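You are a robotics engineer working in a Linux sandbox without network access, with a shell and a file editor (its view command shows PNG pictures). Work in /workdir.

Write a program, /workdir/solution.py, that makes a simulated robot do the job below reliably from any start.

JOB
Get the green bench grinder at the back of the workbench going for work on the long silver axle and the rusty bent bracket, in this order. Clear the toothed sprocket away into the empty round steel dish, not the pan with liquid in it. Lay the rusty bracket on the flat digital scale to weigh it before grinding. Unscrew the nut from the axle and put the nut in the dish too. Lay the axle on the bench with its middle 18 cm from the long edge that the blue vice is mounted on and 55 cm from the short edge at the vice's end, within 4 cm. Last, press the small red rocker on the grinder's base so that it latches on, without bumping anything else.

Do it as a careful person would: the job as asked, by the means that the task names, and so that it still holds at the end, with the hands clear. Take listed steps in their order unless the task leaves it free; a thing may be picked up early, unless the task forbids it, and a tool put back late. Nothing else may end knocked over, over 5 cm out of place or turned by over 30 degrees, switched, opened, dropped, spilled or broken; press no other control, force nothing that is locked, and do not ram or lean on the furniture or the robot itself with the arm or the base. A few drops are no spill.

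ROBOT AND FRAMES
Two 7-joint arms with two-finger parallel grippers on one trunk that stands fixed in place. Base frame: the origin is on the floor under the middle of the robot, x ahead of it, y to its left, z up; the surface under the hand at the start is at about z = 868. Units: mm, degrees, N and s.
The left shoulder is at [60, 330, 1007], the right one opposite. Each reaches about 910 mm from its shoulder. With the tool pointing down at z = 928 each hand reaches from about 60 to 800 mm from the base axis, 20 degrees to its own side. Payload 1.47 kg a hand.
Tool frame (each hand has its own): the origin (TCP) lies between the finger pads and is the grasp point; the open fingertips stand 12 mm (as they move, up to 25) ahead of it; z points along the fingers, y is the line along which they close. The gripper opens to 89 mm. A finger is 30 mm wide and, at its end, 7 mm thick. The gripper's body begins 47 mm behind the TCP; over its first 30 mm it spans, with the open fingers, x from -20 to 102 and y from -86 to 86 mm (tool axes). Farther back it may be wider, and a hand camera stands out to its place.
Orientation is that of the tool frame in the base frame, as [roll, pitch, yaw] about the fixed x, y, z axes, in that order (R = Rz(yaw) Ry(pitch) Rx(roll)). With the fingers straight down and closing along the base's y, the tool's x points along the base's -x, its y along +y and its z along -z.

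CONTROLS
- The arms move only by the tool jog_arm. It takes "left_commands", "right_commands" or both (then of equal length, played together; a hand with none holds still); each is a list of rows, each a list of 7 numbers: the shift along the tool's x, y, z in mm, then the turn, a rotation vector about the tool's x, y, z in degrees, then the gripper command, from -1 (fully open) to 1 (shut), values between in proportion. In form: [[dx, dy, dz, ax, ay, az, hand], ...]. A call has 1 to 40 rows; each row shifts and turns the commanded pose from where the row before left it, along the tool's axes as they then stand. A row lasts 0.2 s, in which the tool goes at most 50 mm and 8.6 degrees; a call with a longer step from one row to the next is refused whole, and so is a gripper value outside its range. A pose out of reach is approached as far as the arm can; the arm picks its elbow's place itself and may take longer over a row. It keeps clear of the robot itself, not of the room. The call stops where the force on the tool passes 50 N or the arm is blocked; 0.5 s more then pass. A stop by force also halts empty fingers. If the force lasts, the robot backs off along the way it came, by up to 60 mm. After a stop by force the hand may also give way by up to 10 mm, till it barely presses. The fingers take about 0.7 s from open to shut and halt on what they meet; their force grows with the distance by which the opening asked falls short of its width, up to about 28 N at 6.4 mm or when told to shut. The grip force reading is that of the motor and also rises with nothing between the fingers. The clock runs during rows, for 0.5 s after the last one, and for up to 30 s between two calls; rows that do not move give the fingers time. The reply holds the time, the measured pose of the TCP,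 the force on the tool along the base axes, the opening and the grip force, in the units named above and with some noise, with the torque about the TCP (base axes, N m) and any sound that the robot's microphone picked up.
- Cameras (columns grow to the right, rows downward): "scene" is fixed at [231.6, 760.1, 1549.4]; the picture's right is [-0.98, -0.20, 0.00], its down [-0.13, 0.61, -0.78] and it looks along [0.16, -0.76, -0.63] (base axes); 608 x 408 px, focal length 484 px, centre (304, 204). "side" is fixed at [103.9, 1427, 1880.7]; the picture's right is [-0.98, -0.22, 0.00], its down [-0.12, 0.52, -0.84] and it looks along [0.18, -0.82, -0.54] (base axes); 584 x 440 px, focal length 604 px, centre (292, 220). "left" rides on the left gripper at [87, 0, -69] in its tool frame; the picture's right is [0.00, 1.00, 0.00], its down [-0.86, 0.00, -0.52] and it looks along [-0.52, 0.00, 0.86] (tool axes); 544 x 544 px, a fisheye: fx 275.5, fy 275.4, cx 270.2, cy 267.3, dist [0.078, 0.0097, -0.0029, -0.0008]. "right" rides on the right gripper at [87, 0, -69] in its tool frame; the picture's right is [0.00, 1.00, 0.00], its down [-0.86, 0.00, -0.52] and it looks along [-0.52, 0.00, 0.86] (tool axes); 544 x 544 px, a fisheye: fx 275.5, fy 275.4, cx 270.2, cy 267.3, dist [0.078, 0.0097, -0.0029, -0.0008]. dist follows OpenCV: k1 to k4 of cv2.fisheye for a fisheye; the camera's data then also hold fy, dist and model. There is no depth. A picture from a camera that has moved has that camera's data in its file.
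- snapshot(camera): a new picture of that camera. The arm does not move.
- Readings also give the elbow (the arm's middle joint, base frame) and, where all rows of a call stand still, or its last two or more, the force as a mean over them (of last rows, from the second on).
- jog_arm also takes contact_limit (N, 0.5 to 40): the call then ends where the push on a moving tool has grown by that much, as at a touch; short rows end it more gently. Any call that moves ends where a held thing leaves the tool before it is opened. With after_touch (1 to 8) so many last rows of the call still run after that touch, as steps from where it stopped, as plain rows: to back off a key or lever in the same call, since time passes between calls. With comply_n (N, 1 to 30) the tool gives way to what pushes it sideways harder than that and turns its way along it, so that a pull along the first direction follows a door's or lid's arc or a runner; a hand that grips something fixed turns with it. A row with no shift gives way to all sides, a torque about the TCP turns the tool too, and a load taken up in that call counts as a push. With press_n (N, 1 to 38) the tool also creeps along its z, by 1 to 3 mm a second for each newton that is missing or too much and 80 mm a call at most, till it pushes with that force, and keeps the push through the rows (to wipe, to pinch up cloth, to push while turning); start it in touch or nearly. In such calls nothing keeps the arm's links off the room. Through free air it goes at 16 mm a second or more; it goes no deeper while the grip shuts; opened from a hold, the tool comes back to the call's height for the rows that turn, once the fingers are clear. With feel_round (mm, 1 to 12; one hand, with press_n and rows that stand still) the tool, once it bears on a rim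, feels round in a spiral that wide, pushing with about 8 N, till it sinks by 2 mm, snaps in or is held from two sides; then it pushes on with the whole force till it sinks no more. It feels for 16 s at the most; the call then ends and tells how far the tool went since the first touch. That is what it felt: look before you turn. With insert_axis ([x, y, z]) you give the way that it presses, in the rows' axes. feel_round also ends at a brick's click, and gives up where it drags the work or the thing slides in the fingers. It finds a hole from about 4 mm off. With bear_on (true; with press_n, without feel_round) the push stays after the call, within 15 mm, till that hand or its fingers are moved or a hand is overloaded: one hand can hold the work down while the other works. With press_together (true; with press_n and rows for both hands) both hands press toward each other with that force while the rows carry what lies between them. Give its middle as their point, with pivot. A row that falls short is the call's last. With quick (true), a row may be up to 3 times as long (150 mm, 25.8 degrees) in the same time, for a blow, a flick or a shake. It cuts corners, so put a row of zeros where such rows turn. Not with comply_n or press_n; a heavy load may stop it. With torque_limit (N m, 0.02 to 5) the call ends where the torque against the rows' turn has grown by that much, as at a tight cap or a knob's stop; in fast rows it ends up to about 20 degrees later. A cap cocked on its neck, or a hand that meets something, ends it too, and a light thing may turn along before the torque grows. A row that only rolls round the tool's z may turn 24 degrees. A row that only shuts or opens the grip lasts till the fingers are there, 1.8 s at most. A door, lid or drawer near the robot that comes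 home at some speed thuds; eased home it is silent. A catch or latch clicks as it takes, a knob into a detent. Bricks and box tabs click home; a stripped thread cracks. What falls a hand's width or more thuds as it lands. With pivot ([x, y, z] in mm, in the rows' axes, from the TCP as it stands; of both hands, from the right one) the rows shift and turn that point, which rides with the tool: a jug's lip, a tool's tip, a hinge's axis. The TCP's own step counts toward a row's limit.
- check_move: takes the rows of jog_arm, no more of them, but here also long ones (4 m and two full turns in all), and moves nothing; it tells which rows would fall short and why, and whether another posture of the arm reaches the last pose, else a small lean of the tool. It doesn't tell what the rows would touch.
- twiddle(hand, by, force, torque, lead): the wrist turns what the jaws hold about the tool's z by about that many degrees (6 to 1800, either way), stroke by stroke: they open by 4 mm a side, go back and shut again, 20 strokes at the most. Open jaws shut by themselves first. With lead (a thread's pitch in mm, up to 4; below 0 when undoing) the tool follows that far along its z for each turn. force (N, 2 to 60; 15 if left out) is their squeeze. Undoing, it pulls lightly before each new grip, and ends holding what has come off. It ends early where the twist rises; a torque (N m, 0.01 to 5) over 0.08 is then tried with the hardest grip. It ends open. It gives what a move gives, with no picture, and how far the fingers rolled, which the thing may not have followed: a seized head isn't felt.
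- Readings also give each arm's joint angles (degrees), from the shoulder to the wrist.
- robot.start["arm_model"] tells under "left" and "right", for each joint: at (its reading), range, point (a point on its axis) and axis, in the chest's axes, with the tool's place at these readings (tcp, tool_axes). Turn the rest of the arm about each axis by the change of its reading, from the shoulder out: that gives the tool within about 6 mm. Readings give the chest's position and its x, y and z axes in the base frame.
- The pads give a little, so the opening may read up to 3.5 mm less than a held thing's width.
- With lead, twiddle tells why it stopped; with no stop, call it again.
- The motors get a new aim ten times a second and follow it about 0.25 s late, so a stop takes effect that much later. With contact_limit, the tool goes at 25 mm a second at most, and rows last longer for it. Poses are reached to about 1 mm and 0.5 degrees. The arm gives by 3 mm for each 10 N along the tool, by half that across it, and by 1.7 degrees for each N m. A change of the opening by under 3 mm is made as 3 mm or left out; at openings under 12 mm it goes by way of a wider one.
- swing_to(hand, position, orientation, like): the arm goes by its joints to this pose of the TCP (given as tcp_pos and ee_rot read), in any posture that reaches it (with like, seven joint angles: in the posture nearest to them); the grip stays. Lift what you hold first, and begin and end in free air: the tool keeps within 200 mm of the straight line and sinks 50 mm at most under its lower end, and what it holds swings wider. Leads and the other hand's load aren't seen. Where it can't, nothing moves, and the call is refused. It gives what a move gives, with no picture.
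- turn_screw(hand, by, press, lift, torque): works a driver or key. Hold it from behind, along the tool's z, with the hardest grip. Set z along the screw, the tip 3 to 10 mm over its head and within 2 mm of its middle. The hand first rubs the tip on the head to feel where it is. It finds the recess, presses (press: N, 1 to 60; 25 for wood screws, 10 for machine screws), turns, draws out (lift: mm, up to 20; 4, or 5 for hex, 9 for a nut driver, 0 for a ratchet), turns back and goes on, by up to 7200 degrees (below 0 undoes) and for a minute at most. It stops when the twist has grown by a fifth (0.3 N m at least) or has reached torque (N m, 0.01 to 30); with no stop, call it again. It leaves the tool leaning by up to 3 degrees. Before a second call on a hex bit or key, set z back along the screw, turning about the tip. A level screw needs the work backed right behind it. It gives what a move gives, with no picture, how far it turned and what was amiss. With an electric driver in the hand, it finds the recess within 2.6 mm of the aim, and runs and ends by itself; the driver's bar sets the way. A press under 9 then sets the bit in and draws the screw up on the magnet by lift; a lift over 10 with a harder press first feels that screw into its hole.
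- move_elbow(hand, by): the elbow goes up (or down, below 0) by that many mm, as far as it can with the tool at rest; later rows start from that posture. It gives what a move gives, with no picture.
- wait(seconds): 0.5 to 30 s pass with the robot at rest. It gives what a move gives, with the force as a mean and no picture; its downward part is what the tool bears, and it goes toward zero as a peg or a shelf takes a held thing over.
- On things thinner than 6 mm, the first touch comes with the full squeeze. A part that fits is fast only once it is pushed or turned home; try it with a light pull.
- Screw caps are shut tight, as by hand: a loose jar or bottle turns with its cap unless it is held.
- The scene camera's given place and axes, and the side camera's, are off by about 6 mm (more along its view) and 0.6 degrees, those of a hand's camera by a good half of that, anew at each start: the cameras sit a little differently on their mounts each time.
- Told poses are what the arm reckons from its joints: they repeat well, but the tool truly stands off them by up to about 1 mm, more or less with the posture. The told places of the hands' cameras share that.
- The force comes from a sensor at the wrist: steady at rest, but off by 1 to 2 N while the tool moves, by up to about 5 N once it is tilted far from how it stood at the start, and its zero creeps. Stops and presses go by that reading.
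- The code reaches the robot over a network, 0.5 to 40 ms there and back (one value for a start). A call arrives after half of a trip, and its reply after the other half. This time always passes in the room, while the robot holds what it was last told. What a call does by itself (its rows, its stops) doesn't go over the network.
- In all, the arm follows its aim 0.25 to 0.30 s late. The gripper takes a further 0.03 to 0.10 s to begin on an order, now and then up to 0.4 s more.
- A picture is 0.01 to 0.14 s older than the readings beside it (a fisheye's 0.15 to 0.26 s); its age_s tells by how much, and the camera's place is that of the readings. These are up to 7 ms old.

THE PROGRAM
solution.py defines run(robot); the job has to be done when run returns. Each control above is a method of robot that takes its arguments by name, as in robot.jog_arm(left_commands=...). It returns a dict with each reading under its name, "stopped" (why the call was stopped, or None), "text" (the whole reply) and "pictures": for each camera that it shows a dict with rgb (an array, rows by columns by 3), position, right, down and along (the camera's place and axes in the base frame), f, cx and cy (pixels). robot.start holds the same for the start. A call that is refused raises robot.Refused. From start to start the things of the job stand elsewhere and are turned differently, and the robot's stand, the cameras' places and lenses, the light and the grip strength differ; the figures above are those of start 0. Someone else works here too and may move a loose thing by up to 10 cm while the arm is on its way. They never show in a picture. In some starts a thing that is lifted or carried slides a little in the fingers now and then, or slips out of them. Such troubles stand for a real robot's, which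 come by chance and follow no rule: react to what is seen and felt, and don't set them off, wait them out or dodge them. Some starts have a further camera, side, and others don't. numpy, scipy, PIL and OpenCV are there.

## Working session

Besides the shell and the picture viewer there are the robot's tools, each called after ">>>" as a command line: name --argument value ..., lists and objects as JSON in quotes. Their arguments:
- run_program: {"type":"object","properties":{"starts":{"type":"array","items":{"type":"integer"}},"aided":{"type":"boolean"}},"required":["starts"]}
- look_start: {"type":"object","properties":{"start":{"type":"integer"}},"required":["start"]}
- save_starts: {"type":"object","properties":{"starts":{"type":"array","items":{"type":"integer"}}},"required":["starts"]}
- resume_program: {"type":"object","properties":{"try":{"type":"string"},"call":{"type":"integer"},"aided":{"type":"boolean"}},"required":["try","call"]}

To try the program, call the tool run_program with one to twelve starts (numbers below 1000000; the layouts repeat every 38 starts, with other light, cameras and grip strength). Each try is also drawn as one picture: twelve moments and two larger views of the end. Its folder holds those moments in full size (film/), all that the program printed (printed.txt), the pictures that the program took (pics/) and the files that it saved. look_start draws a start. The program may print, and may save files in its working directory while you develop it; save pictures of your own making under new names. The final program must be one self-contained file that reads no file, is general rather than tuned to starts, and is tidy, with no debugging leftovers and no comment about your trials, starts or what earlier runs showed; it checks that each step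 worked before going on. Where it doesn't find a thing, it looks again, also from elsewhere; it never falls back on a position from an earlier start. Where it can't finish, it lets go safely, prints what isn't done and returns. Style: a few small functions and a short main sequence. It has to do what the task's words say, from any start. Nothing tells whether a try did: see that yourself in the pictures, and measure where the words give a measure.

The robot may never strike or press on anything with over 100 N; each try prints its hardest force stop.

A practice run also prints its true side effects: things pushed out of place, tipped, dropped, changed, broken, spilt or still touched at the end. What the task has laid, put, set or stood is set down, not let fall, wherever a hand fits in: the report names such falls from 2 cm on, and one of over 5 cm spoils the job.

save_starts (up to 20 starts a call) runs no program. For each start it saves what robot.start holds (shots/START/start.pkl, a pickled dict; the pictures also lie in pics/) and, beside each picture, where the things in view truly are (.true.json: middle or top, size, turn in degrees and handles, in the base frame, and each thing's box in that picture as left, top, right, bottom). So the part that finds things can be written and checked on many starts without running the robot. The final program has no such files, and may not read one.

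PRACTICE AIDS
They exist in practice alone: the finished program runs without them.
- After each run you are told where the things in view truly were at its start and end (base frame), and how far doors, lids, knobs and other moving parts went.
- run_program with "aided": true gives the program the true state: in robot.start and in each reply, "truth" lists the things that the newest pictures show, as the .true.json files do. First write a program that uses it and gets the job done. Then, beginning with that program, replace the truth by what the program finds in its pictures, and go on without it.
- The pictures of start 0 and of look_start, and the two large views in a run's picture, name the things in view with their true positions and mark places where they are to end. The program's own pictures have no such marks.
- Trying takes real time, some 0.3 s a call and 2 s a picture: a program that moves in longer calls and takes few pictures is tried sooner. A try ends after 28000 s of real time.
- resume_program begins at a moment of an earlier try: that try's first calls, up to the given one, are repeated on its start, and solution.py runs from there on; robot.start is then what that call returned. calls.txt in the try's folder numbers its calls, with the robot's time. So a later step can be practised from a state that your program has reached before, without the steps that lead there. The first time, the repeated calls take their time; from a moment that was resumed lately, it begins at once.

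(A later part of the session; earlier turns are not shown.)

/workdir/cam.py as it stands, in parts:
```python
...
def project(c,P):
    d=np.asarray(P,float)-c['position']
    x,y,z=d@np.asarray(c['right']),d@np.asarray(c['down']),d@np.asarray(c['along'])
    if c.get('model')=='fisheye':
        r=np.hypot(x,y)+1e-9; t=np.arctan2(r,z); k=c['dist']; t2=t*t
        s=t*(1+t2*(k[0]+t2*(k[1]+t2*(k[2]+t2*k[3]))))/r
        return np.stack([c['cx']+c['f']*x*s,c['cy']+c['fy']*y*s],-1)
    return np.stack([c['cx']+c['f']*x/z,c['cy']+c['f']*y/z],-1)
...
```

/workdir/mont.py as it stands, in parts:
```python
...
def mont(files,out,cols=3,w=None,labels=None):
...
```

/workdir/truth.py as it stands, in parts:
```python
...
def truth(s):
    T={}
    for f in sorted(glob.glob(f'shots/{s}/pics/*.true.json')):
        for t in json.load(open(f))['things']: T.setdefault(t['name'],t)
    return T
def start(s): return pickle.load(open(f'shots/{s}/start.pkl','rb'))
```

View /workdir/v/a.png

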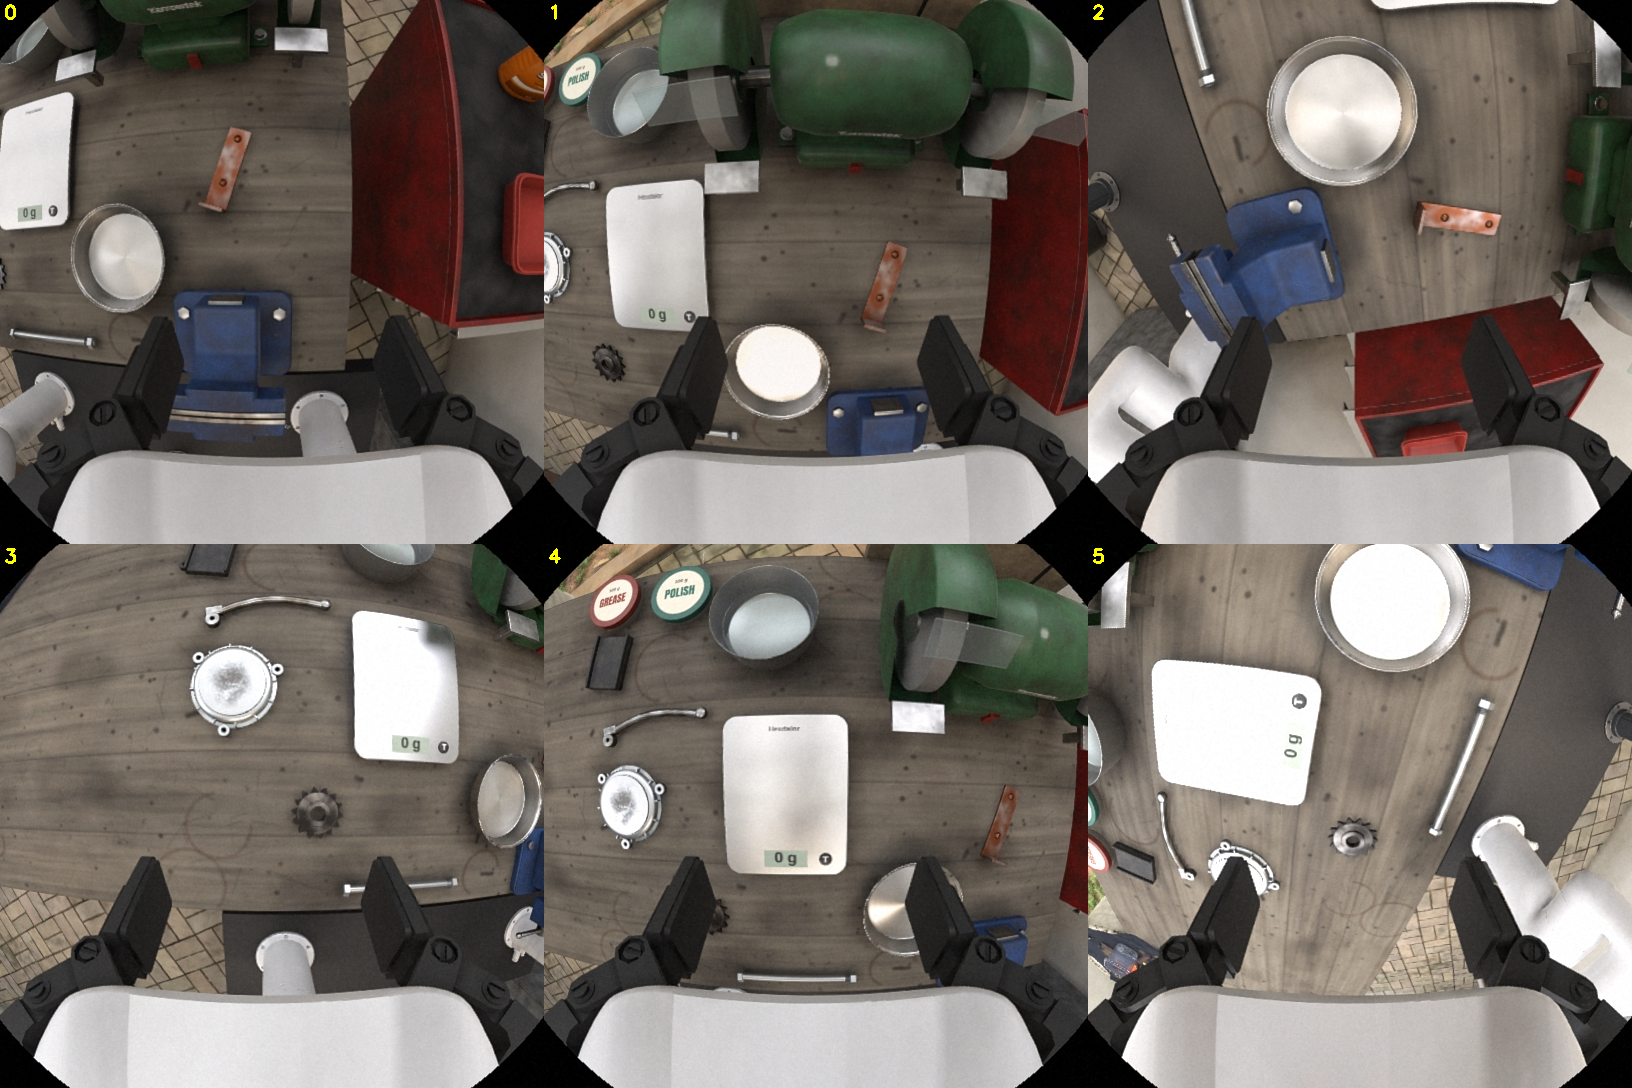

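View /workdir/v/b.png

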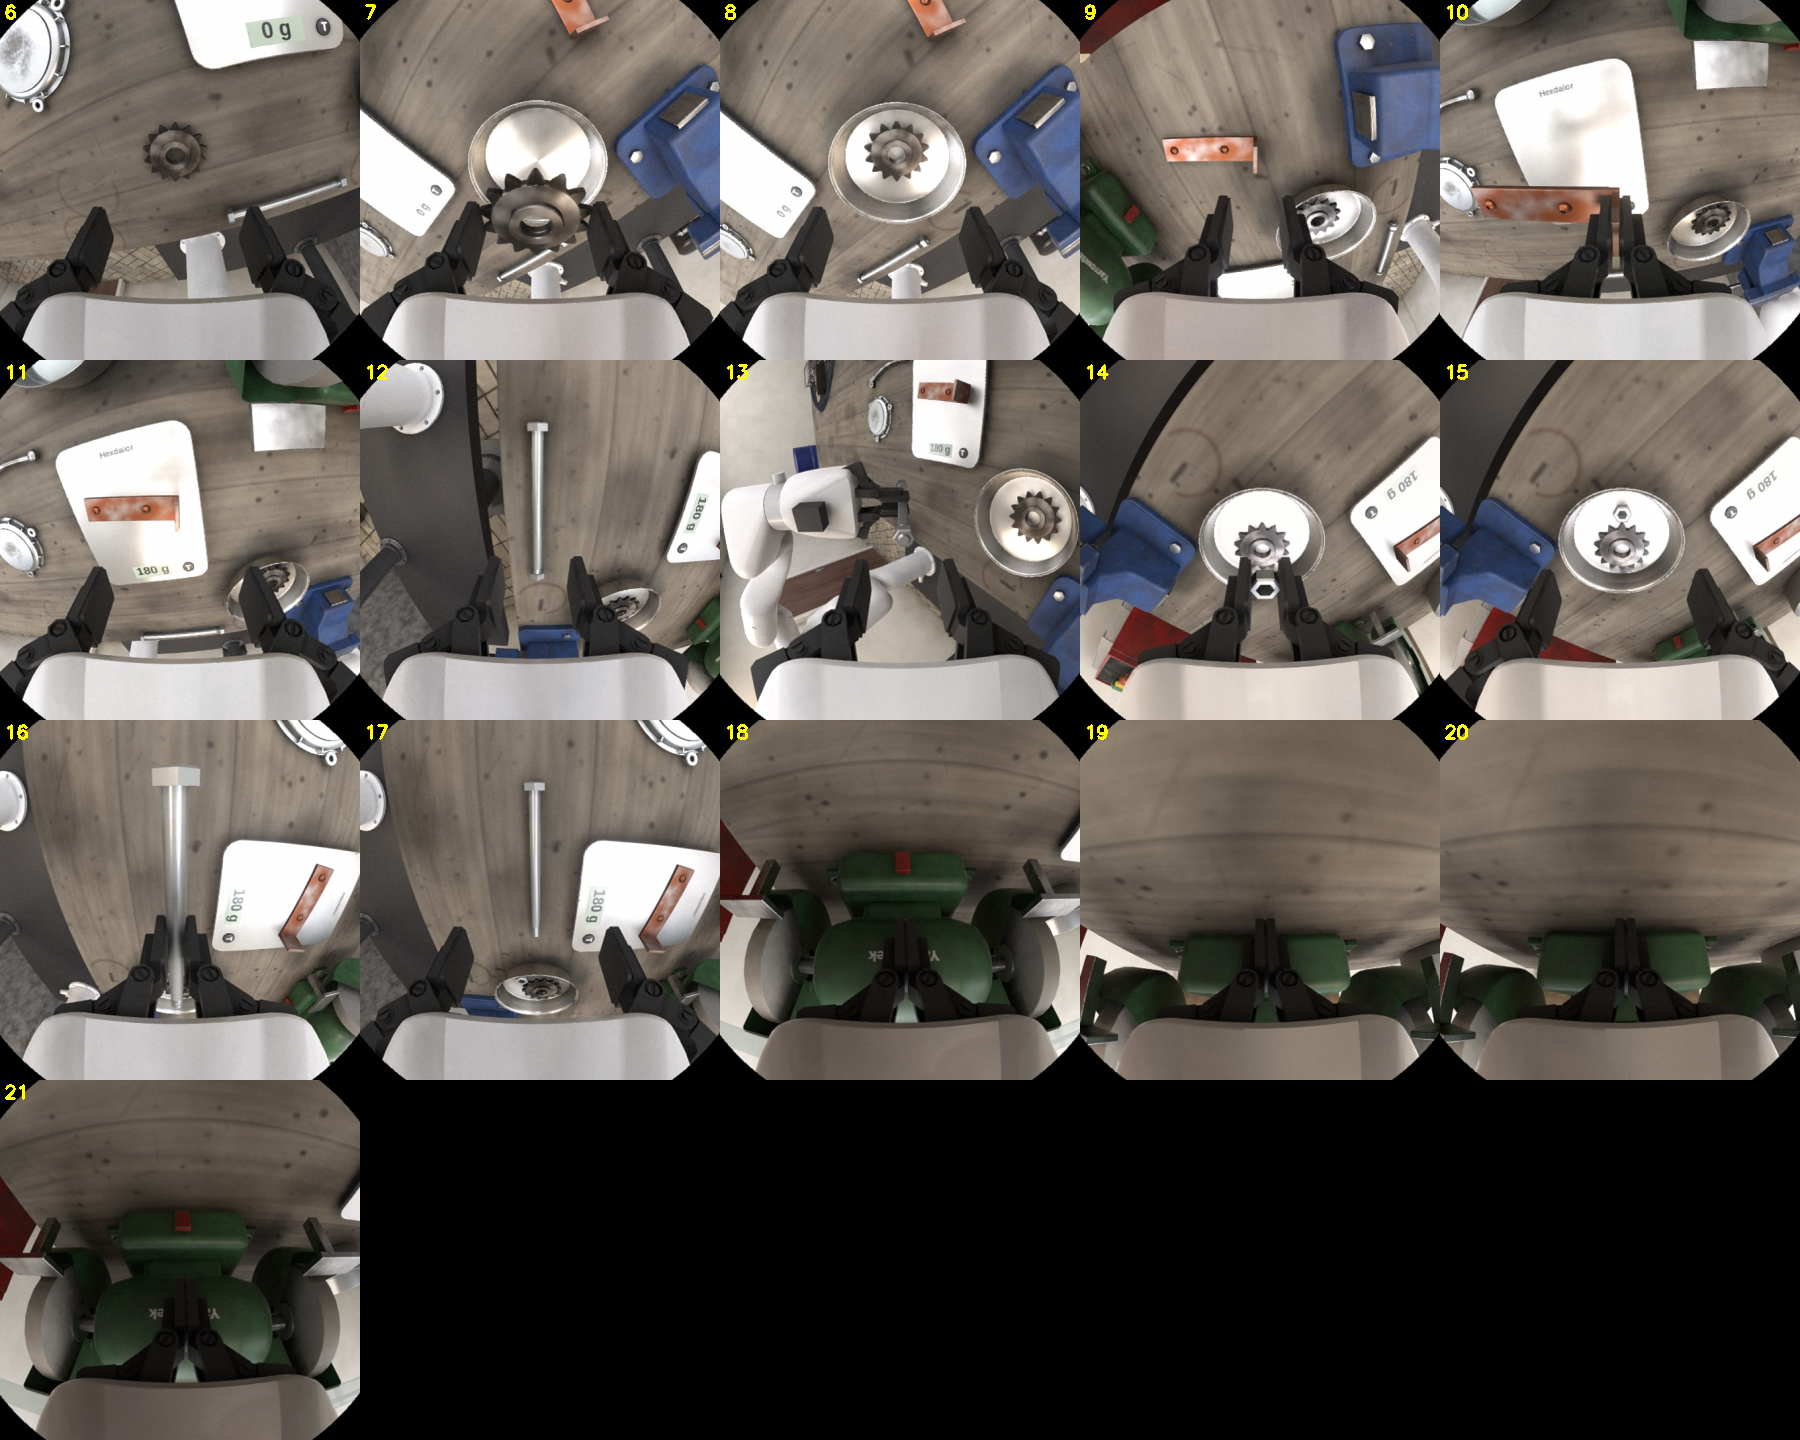

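```bash
cd /workdir; cat > /tmp/a.py <<'E'
import sys; sys.path.insert(0,'/workdir')
from cam import *; from mont import mont; from truth import *
mont([start(s)['pictures']['right']['rgb'][...,::-1] for s in range(0,20)],'v/a.png',5,w=380,labels=range(20))
mont([start(s)['pictures']['scene']['rgb'][...,::-1] for s in range(20,38)],'v/b.png',4,w=480,labels=range(20,38))
E
python /tmp/a.py
```

```text
(no output)
```

View /workdir/v/a.png

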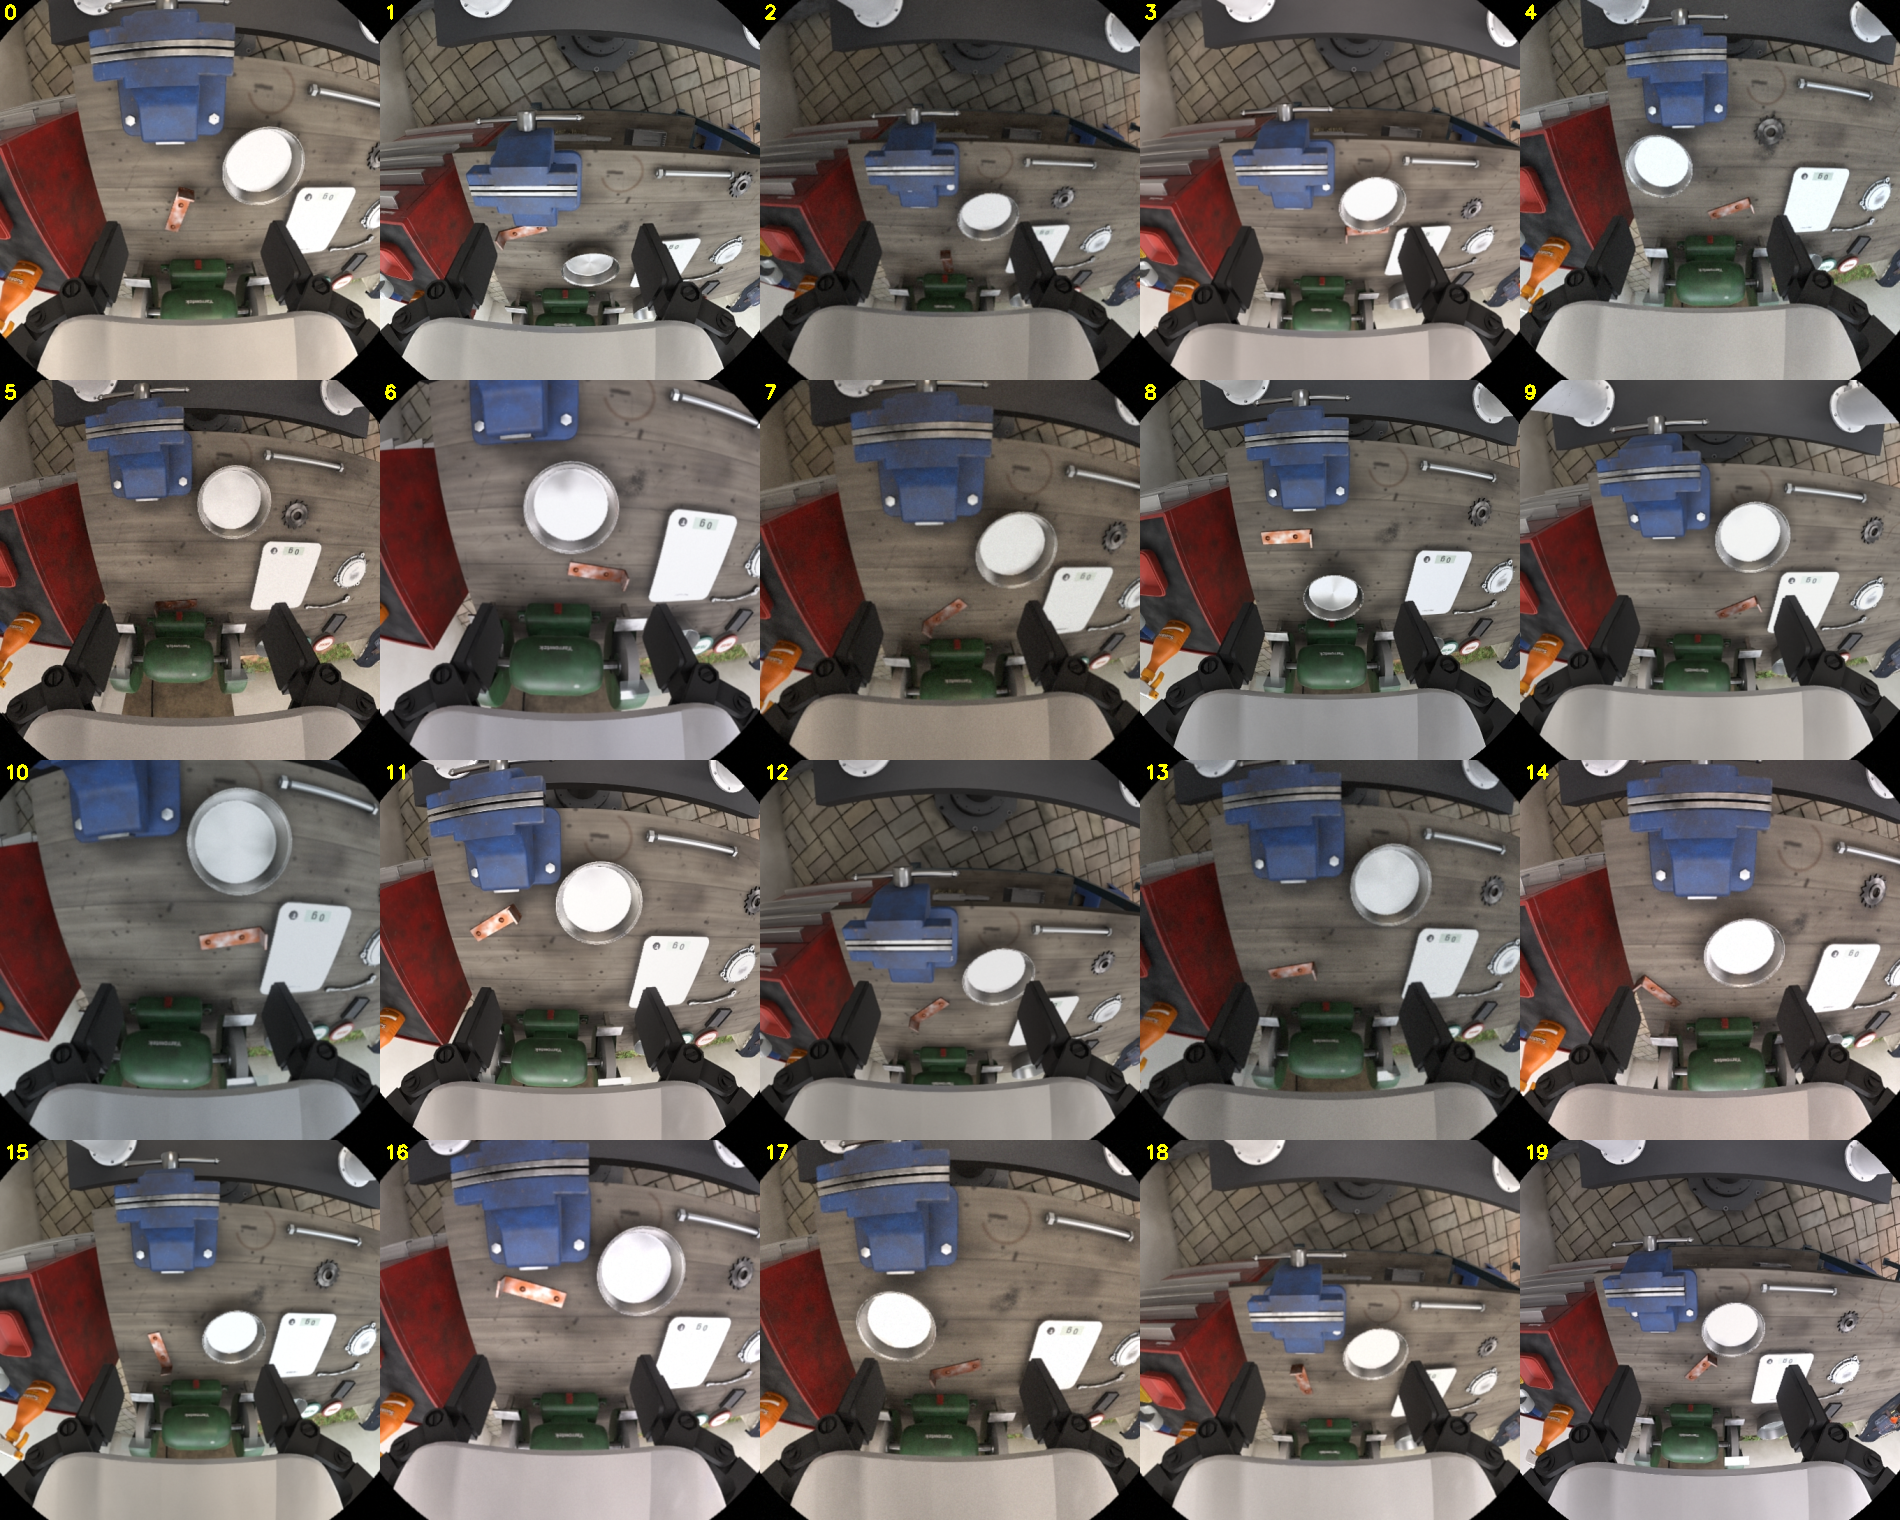

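View /workdir/v/b.png

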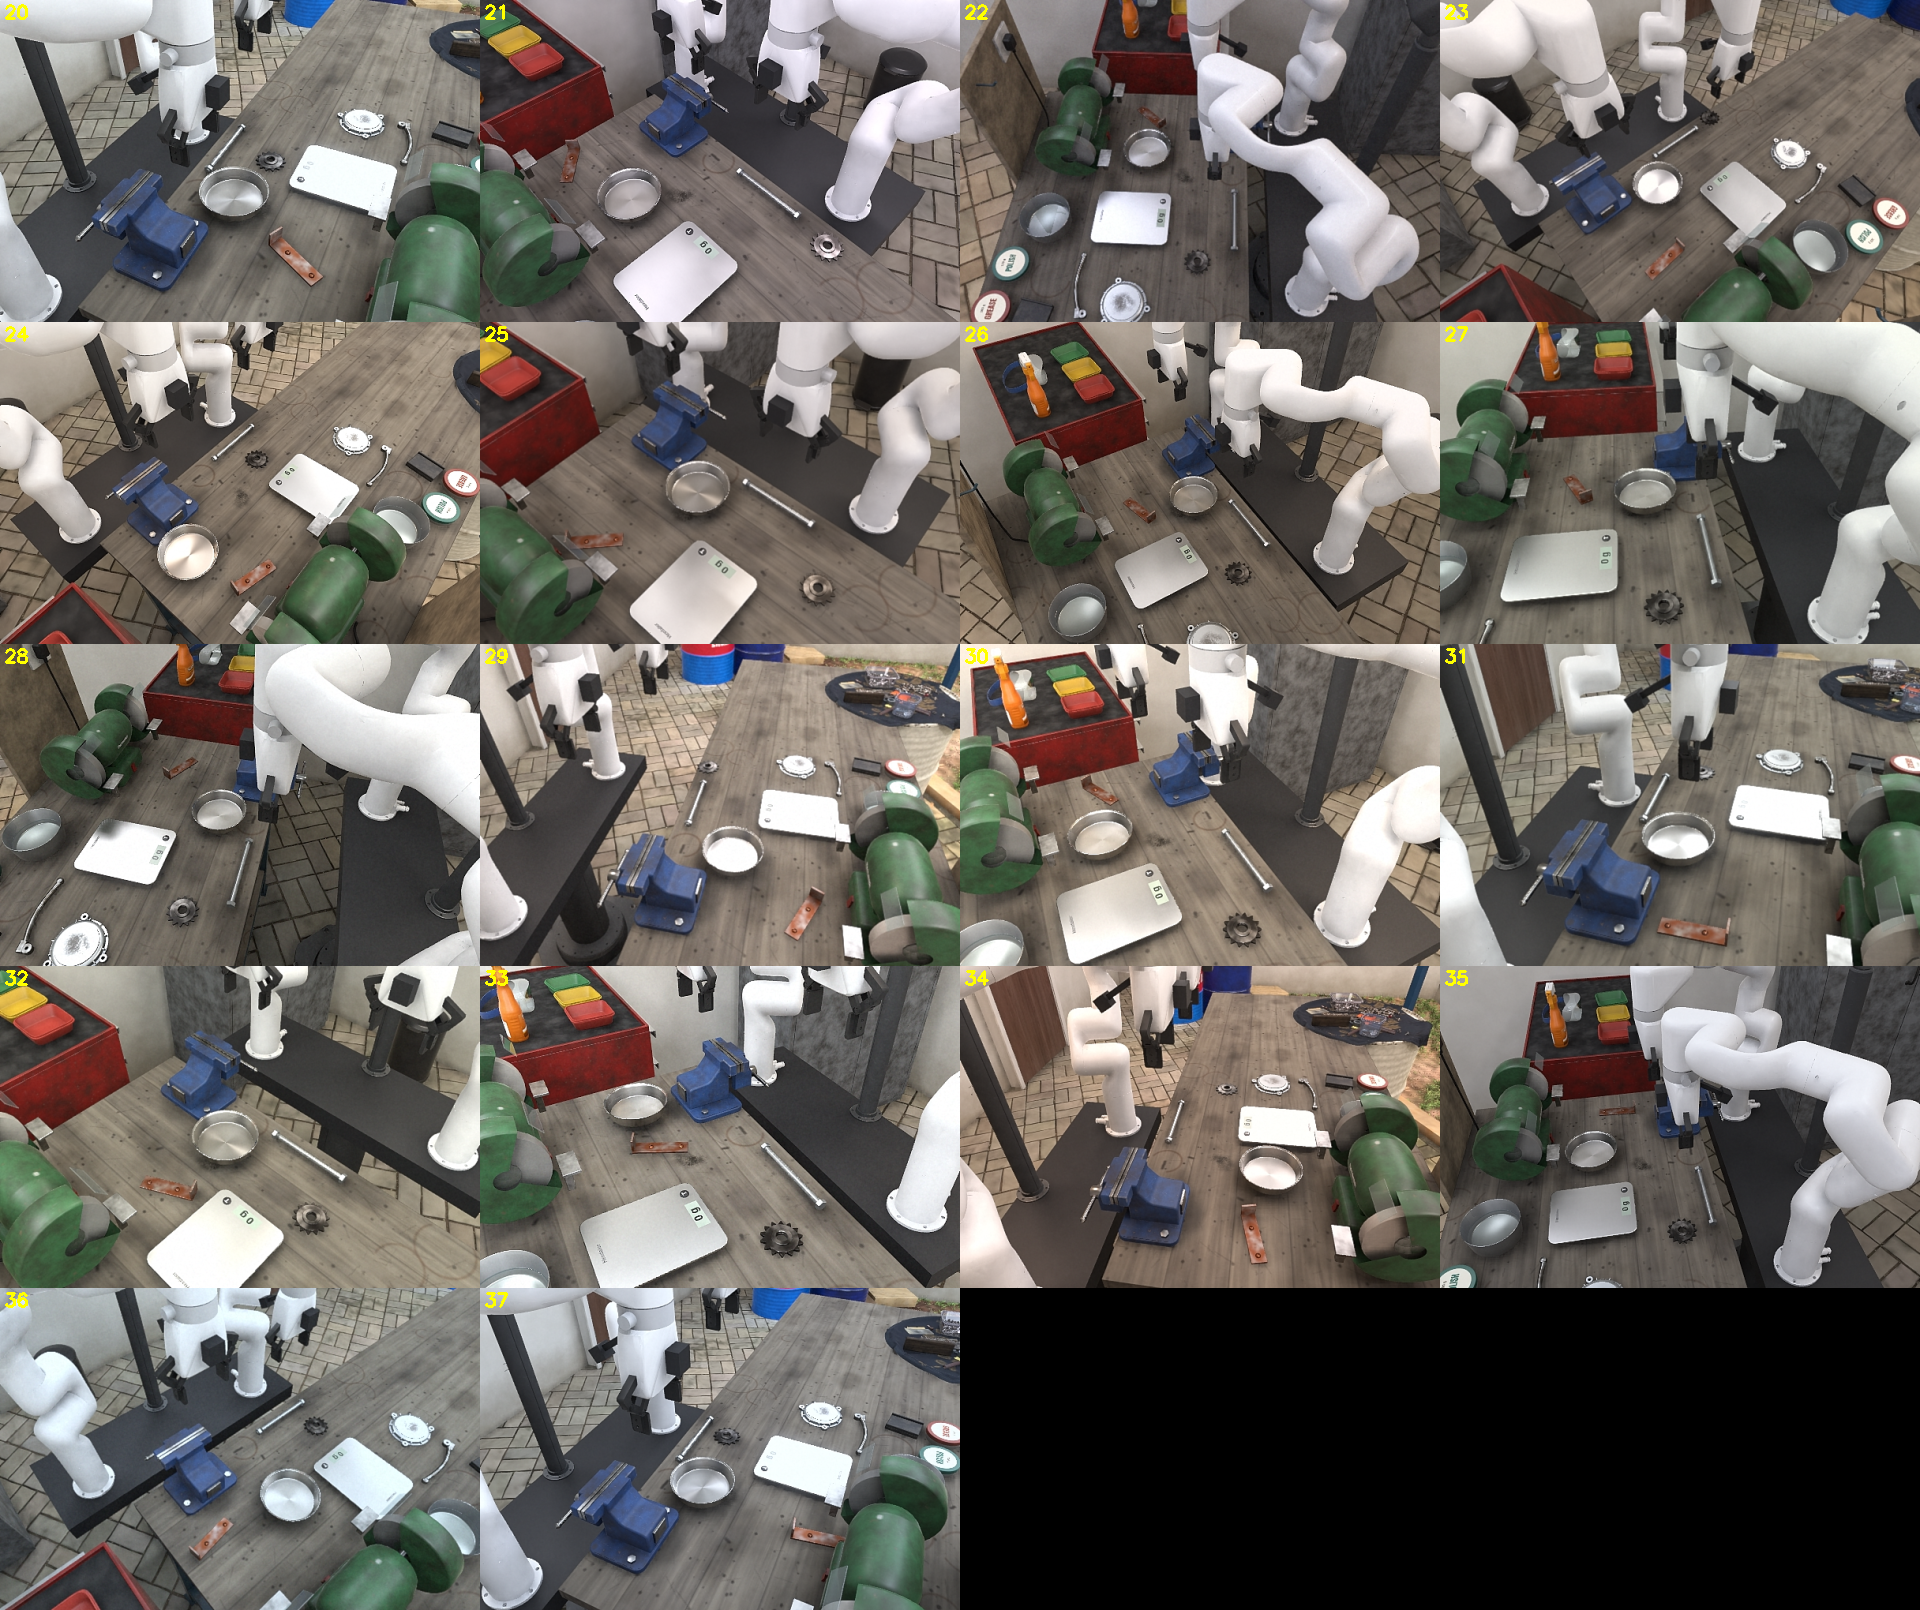

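```bash
cd /workdir; cat > /tmp/a.py <<'E'
import sys; sys.path.insert(0,'/workdir')
from cam import *; from mont import mont; from truth import *
ims=[];lab=[]
for s in (5,8,15,10,37,3,14,23):
    T=truth(s); w=T['workbench']['top']; o=np.array([w[0]-600,w[1]-547.5])
    print(s,o,{n.split()[-1]:((np.array(T[n]['centre'][:2])-o).round().tolist(),T[n]['yaw']) for n in ("greasy drive sprocket","steel parts dish","rusty exhaust hanger")})
    b=T["rusty exhaust hanger"]['centre'] if s not in (8,23) else T["steel parts dish" if s==8 else "greasy drive sprocket"]['centre']
    st=start(s)['pictures']
    for cam in ('right' if s!=23 else 'left','scene'):
        c=st[cam]; uv=project(c,b); im=cv2.getRectSubPix(c['rgb'],(150,150),tuple(map(float,uv)))
        ims.append(cv2.resize(im[...,::-1],None,fx=2.5,fy=2.5,interpolation=cv2.INTER_CUBIC)); lab.append(f'{s} {cam}')
mont(ims,'v/a.png',4,labels=lab)
E
python /tmp/a.py
```

```text
5 [ 0.  -0.5] {'sprocket': ([406.0, 162.0], 6.0), 'dish': ([380.0, 0.0], -90.0), 'hanger': ([676.0, -128.0], -85.0)}
8 [ 0.  -0.5] {'sprocket': ([369.0, 250.0], 21.0), 'dish': ([597.0, -114.0], -127.0), 'hanger': ([443.0, -220.0], 92.0)}
15 [ 0.  -0.5] {'sprocket': ([371.0, 192.0], 117.0), 'dish': ([530.0, -34.0], -68.0), 'hanger': ([595.0, -216.0], 13.0)}
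10 [ 0.  49.5] {'sprocket': ([423.0, 372.0], -160.0), 'dish': ([380.0, 0.0], -90.0), 'hanger': ([550.0, 8.0], 99.0)}
37 [ 0.  -0.5] {'sprocket': ([352.0, 210.0], -107.0), 'dish': ([380.0, 0.0], -90.0), 'hanger': ([666.0, -22.0], -171.0)}
3 [150.  -50.5] {'sprocket': ([425.0, 314.0], -103.0), 'dish': ([380.0, 0.0], -90.0), 'hanger': ([485.0, 6.0], -87.0)}
14 [ 0.  49.5] {'sprocket': ([352.0, 182.0], -69.0), 'dish': ([483.0, -94.0], 41.0), 'hanger': ([613.0, -278.0], -140.0)}
23 [0.  0.5] {'sprocket': ([273.0, 334.0], 7.0), 'dish': ([380.0, -0.0], -90.0), 'hanger': ([568.0, -130.0], 92.0)}
```

View /workdir/v/a.png

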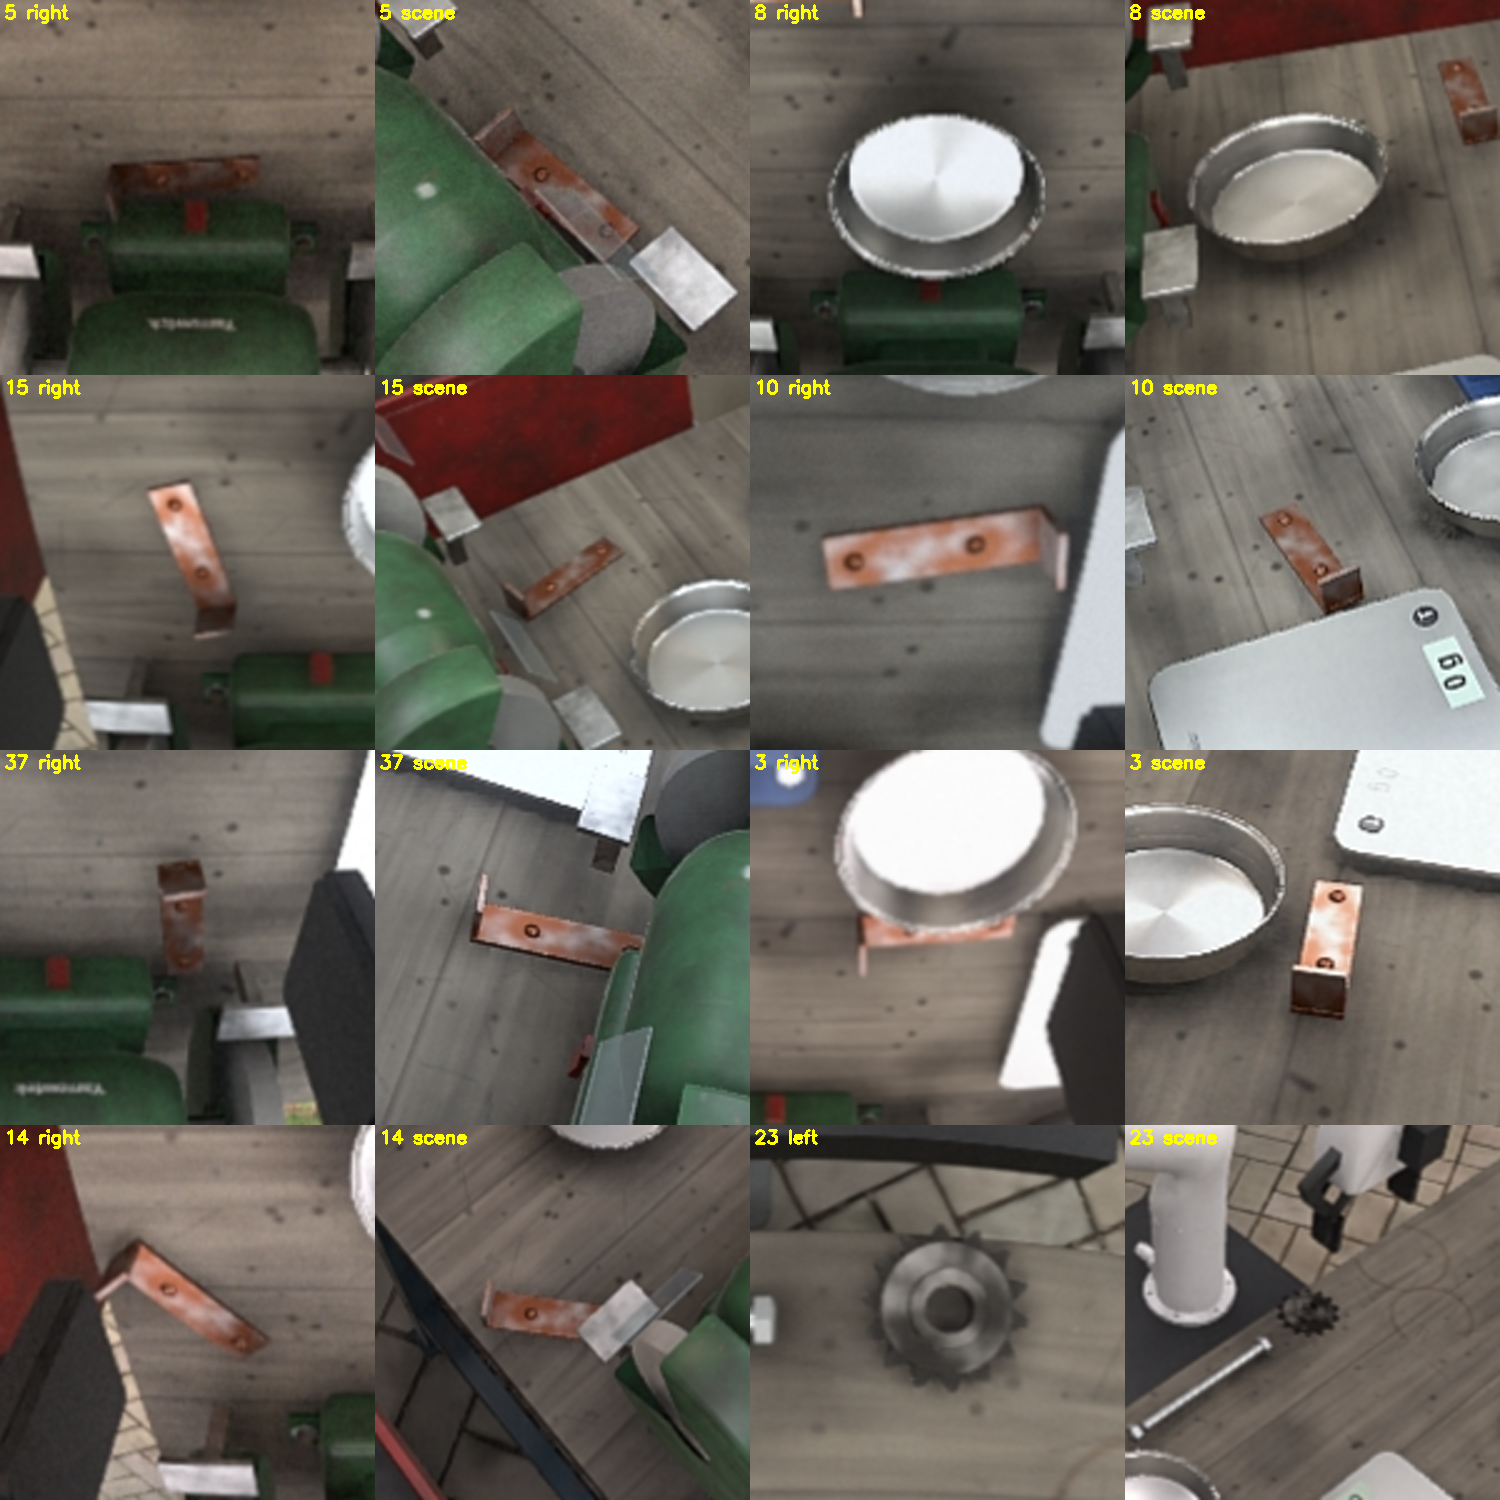

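```bash
cd /workdir; grep -n -i "heard\|click" runs/008_start0/printed.txt | cut -c1-300 | head; tail -30 runs/008_start0/printed.txt | cut -c1-250; grep -n "twi" runs/008_start0/printed.txt | cut -c1-420; ls runs/008_start0
```

```text
127: 425.4 r jog [669.0, -120.4, 903.0] w 0.0 F [-3.7, -0.8, 0.1] J [24, 23, -4, 106, -16, 27, -146] el 1256 heard: click
129:heard: click
 426.9 r jog [669.1, -120.4, 903.1] w 0.0 F [-9.1, -1.7, 2.1] J [24, 23, -4, 106, -15, 27, -146] el 1256
[669.1, -120.4, 903.1] [-9.1, -1.7, 2.1] 
 427.6 r jog [669.1, -120.4, 903.2] w 0.0 F [-10.8, -2.1, 1.8] J [24, 23, -4, 106, -15, 27, -146] el 1256
[669.1, -120.4, 903.2] [-10.8, -2.1, 1.8] 
 428.3 r jog [665.0, -120.4, 904.0] w 0.0 F [-0.3, 0.0, 0.1] J [24, 22, -4, 108, -16, 25, -145] el 1259
   look 20 right ['press', 'run', 'run']
 429.9 r jog [661.5, -120.1, 1008.6] w 0.0 F [-0.2, 0.4, -0.1] J [23, 14, -1, 100, -13, 41, -150] el 1278
   look 21 right ['press', 'run', 'run']
 437.4 r jog [229.4, -520.1, 1191.1] w 0.0 F [-0.4, -0.6, 0.1] J [-31, -37, -9, 111, -5, 105, 8] el 1271
time: 437.4
left_tcp_pos: [229.7, 520.1, 1190.6]
left_ee_rot: [179.9, -0.2, 48.4]
left_wrist_force: [-0.1, 0.3, 0.0]
left_moment: [-0.04, -0.03, -0.01]
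left_width: 88.5
left_grasp_force: 0.1
left_joint angles: [-14.6, -39.8, -17.3, 111.1, -11.5, 106.8, 17.0]
left_elbow: [-87.9, 308.1, 1263.9]
right_tcp_pos: [229.4, -520.1, 1191.1]
right_ee_rot: [-179.9, -0.1, -48.2]
right_wrist_force: [-0.4, -0.6, 0.1]
right_moment: [0.09, -0.04, 0.0]
right_width: 0.0
right_grasp_force: 23.0
right_joint angles: [-31.3, -37.3, -9.1, 111.3, -5.6, 105.5, 8.2]
right_elbow: [-61.0, -266.0, 1271.1]
right joints allow a turn about the tool's z of: [260.0, -270.0]
chest position: [-0.1, 0.1, 1007.0]
chest axes: [[1.0, 0.0, 0.0], [0.0, 1.0, -0.0001], [0.0, 0.0001, 1.0]]
real time 572.4019114971161 cpu 6.791233569
60: 170.9 r twi [428.9, 23.6, 1075.3] w 29.2 F [-0.8, 0.3, 0.0] J [16, -12, 10, 126, 64, 55, -7] el 1304 fingers rolled: -720.0 | strokes: 6
66: 233.7 r twi [428.5, 18.4, 1081.1] w 28.8 F [-0.9, 0.2, 0.2] J [17, -12, 8, 127, 64, 55, -8] el 1303 fingers rolled: -720.0 | strokes: 6
72: 297.0 r twi [426.4, 10.5, 1084.4] w 29.2 F [-0.7, 0.4, 0.2] J [17, -14, 7, 127, 63, 56, -6] el 1303 fingers rolled: -720.0 | strokes: 6
78: 360.3 r twi [425.5, 1.5, 1090.3] w 18.8 F [-0.8, 0.3, -0.1] J [17, -15, 6, 127, 62, 58, -6] el 1303 fingers rolled: -720.0 | strokes: 6 | stopped: it has come off its thread and is still held
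calls.txt
film
film.png
pics
printed.txt
shots.pkl
solution.py
```

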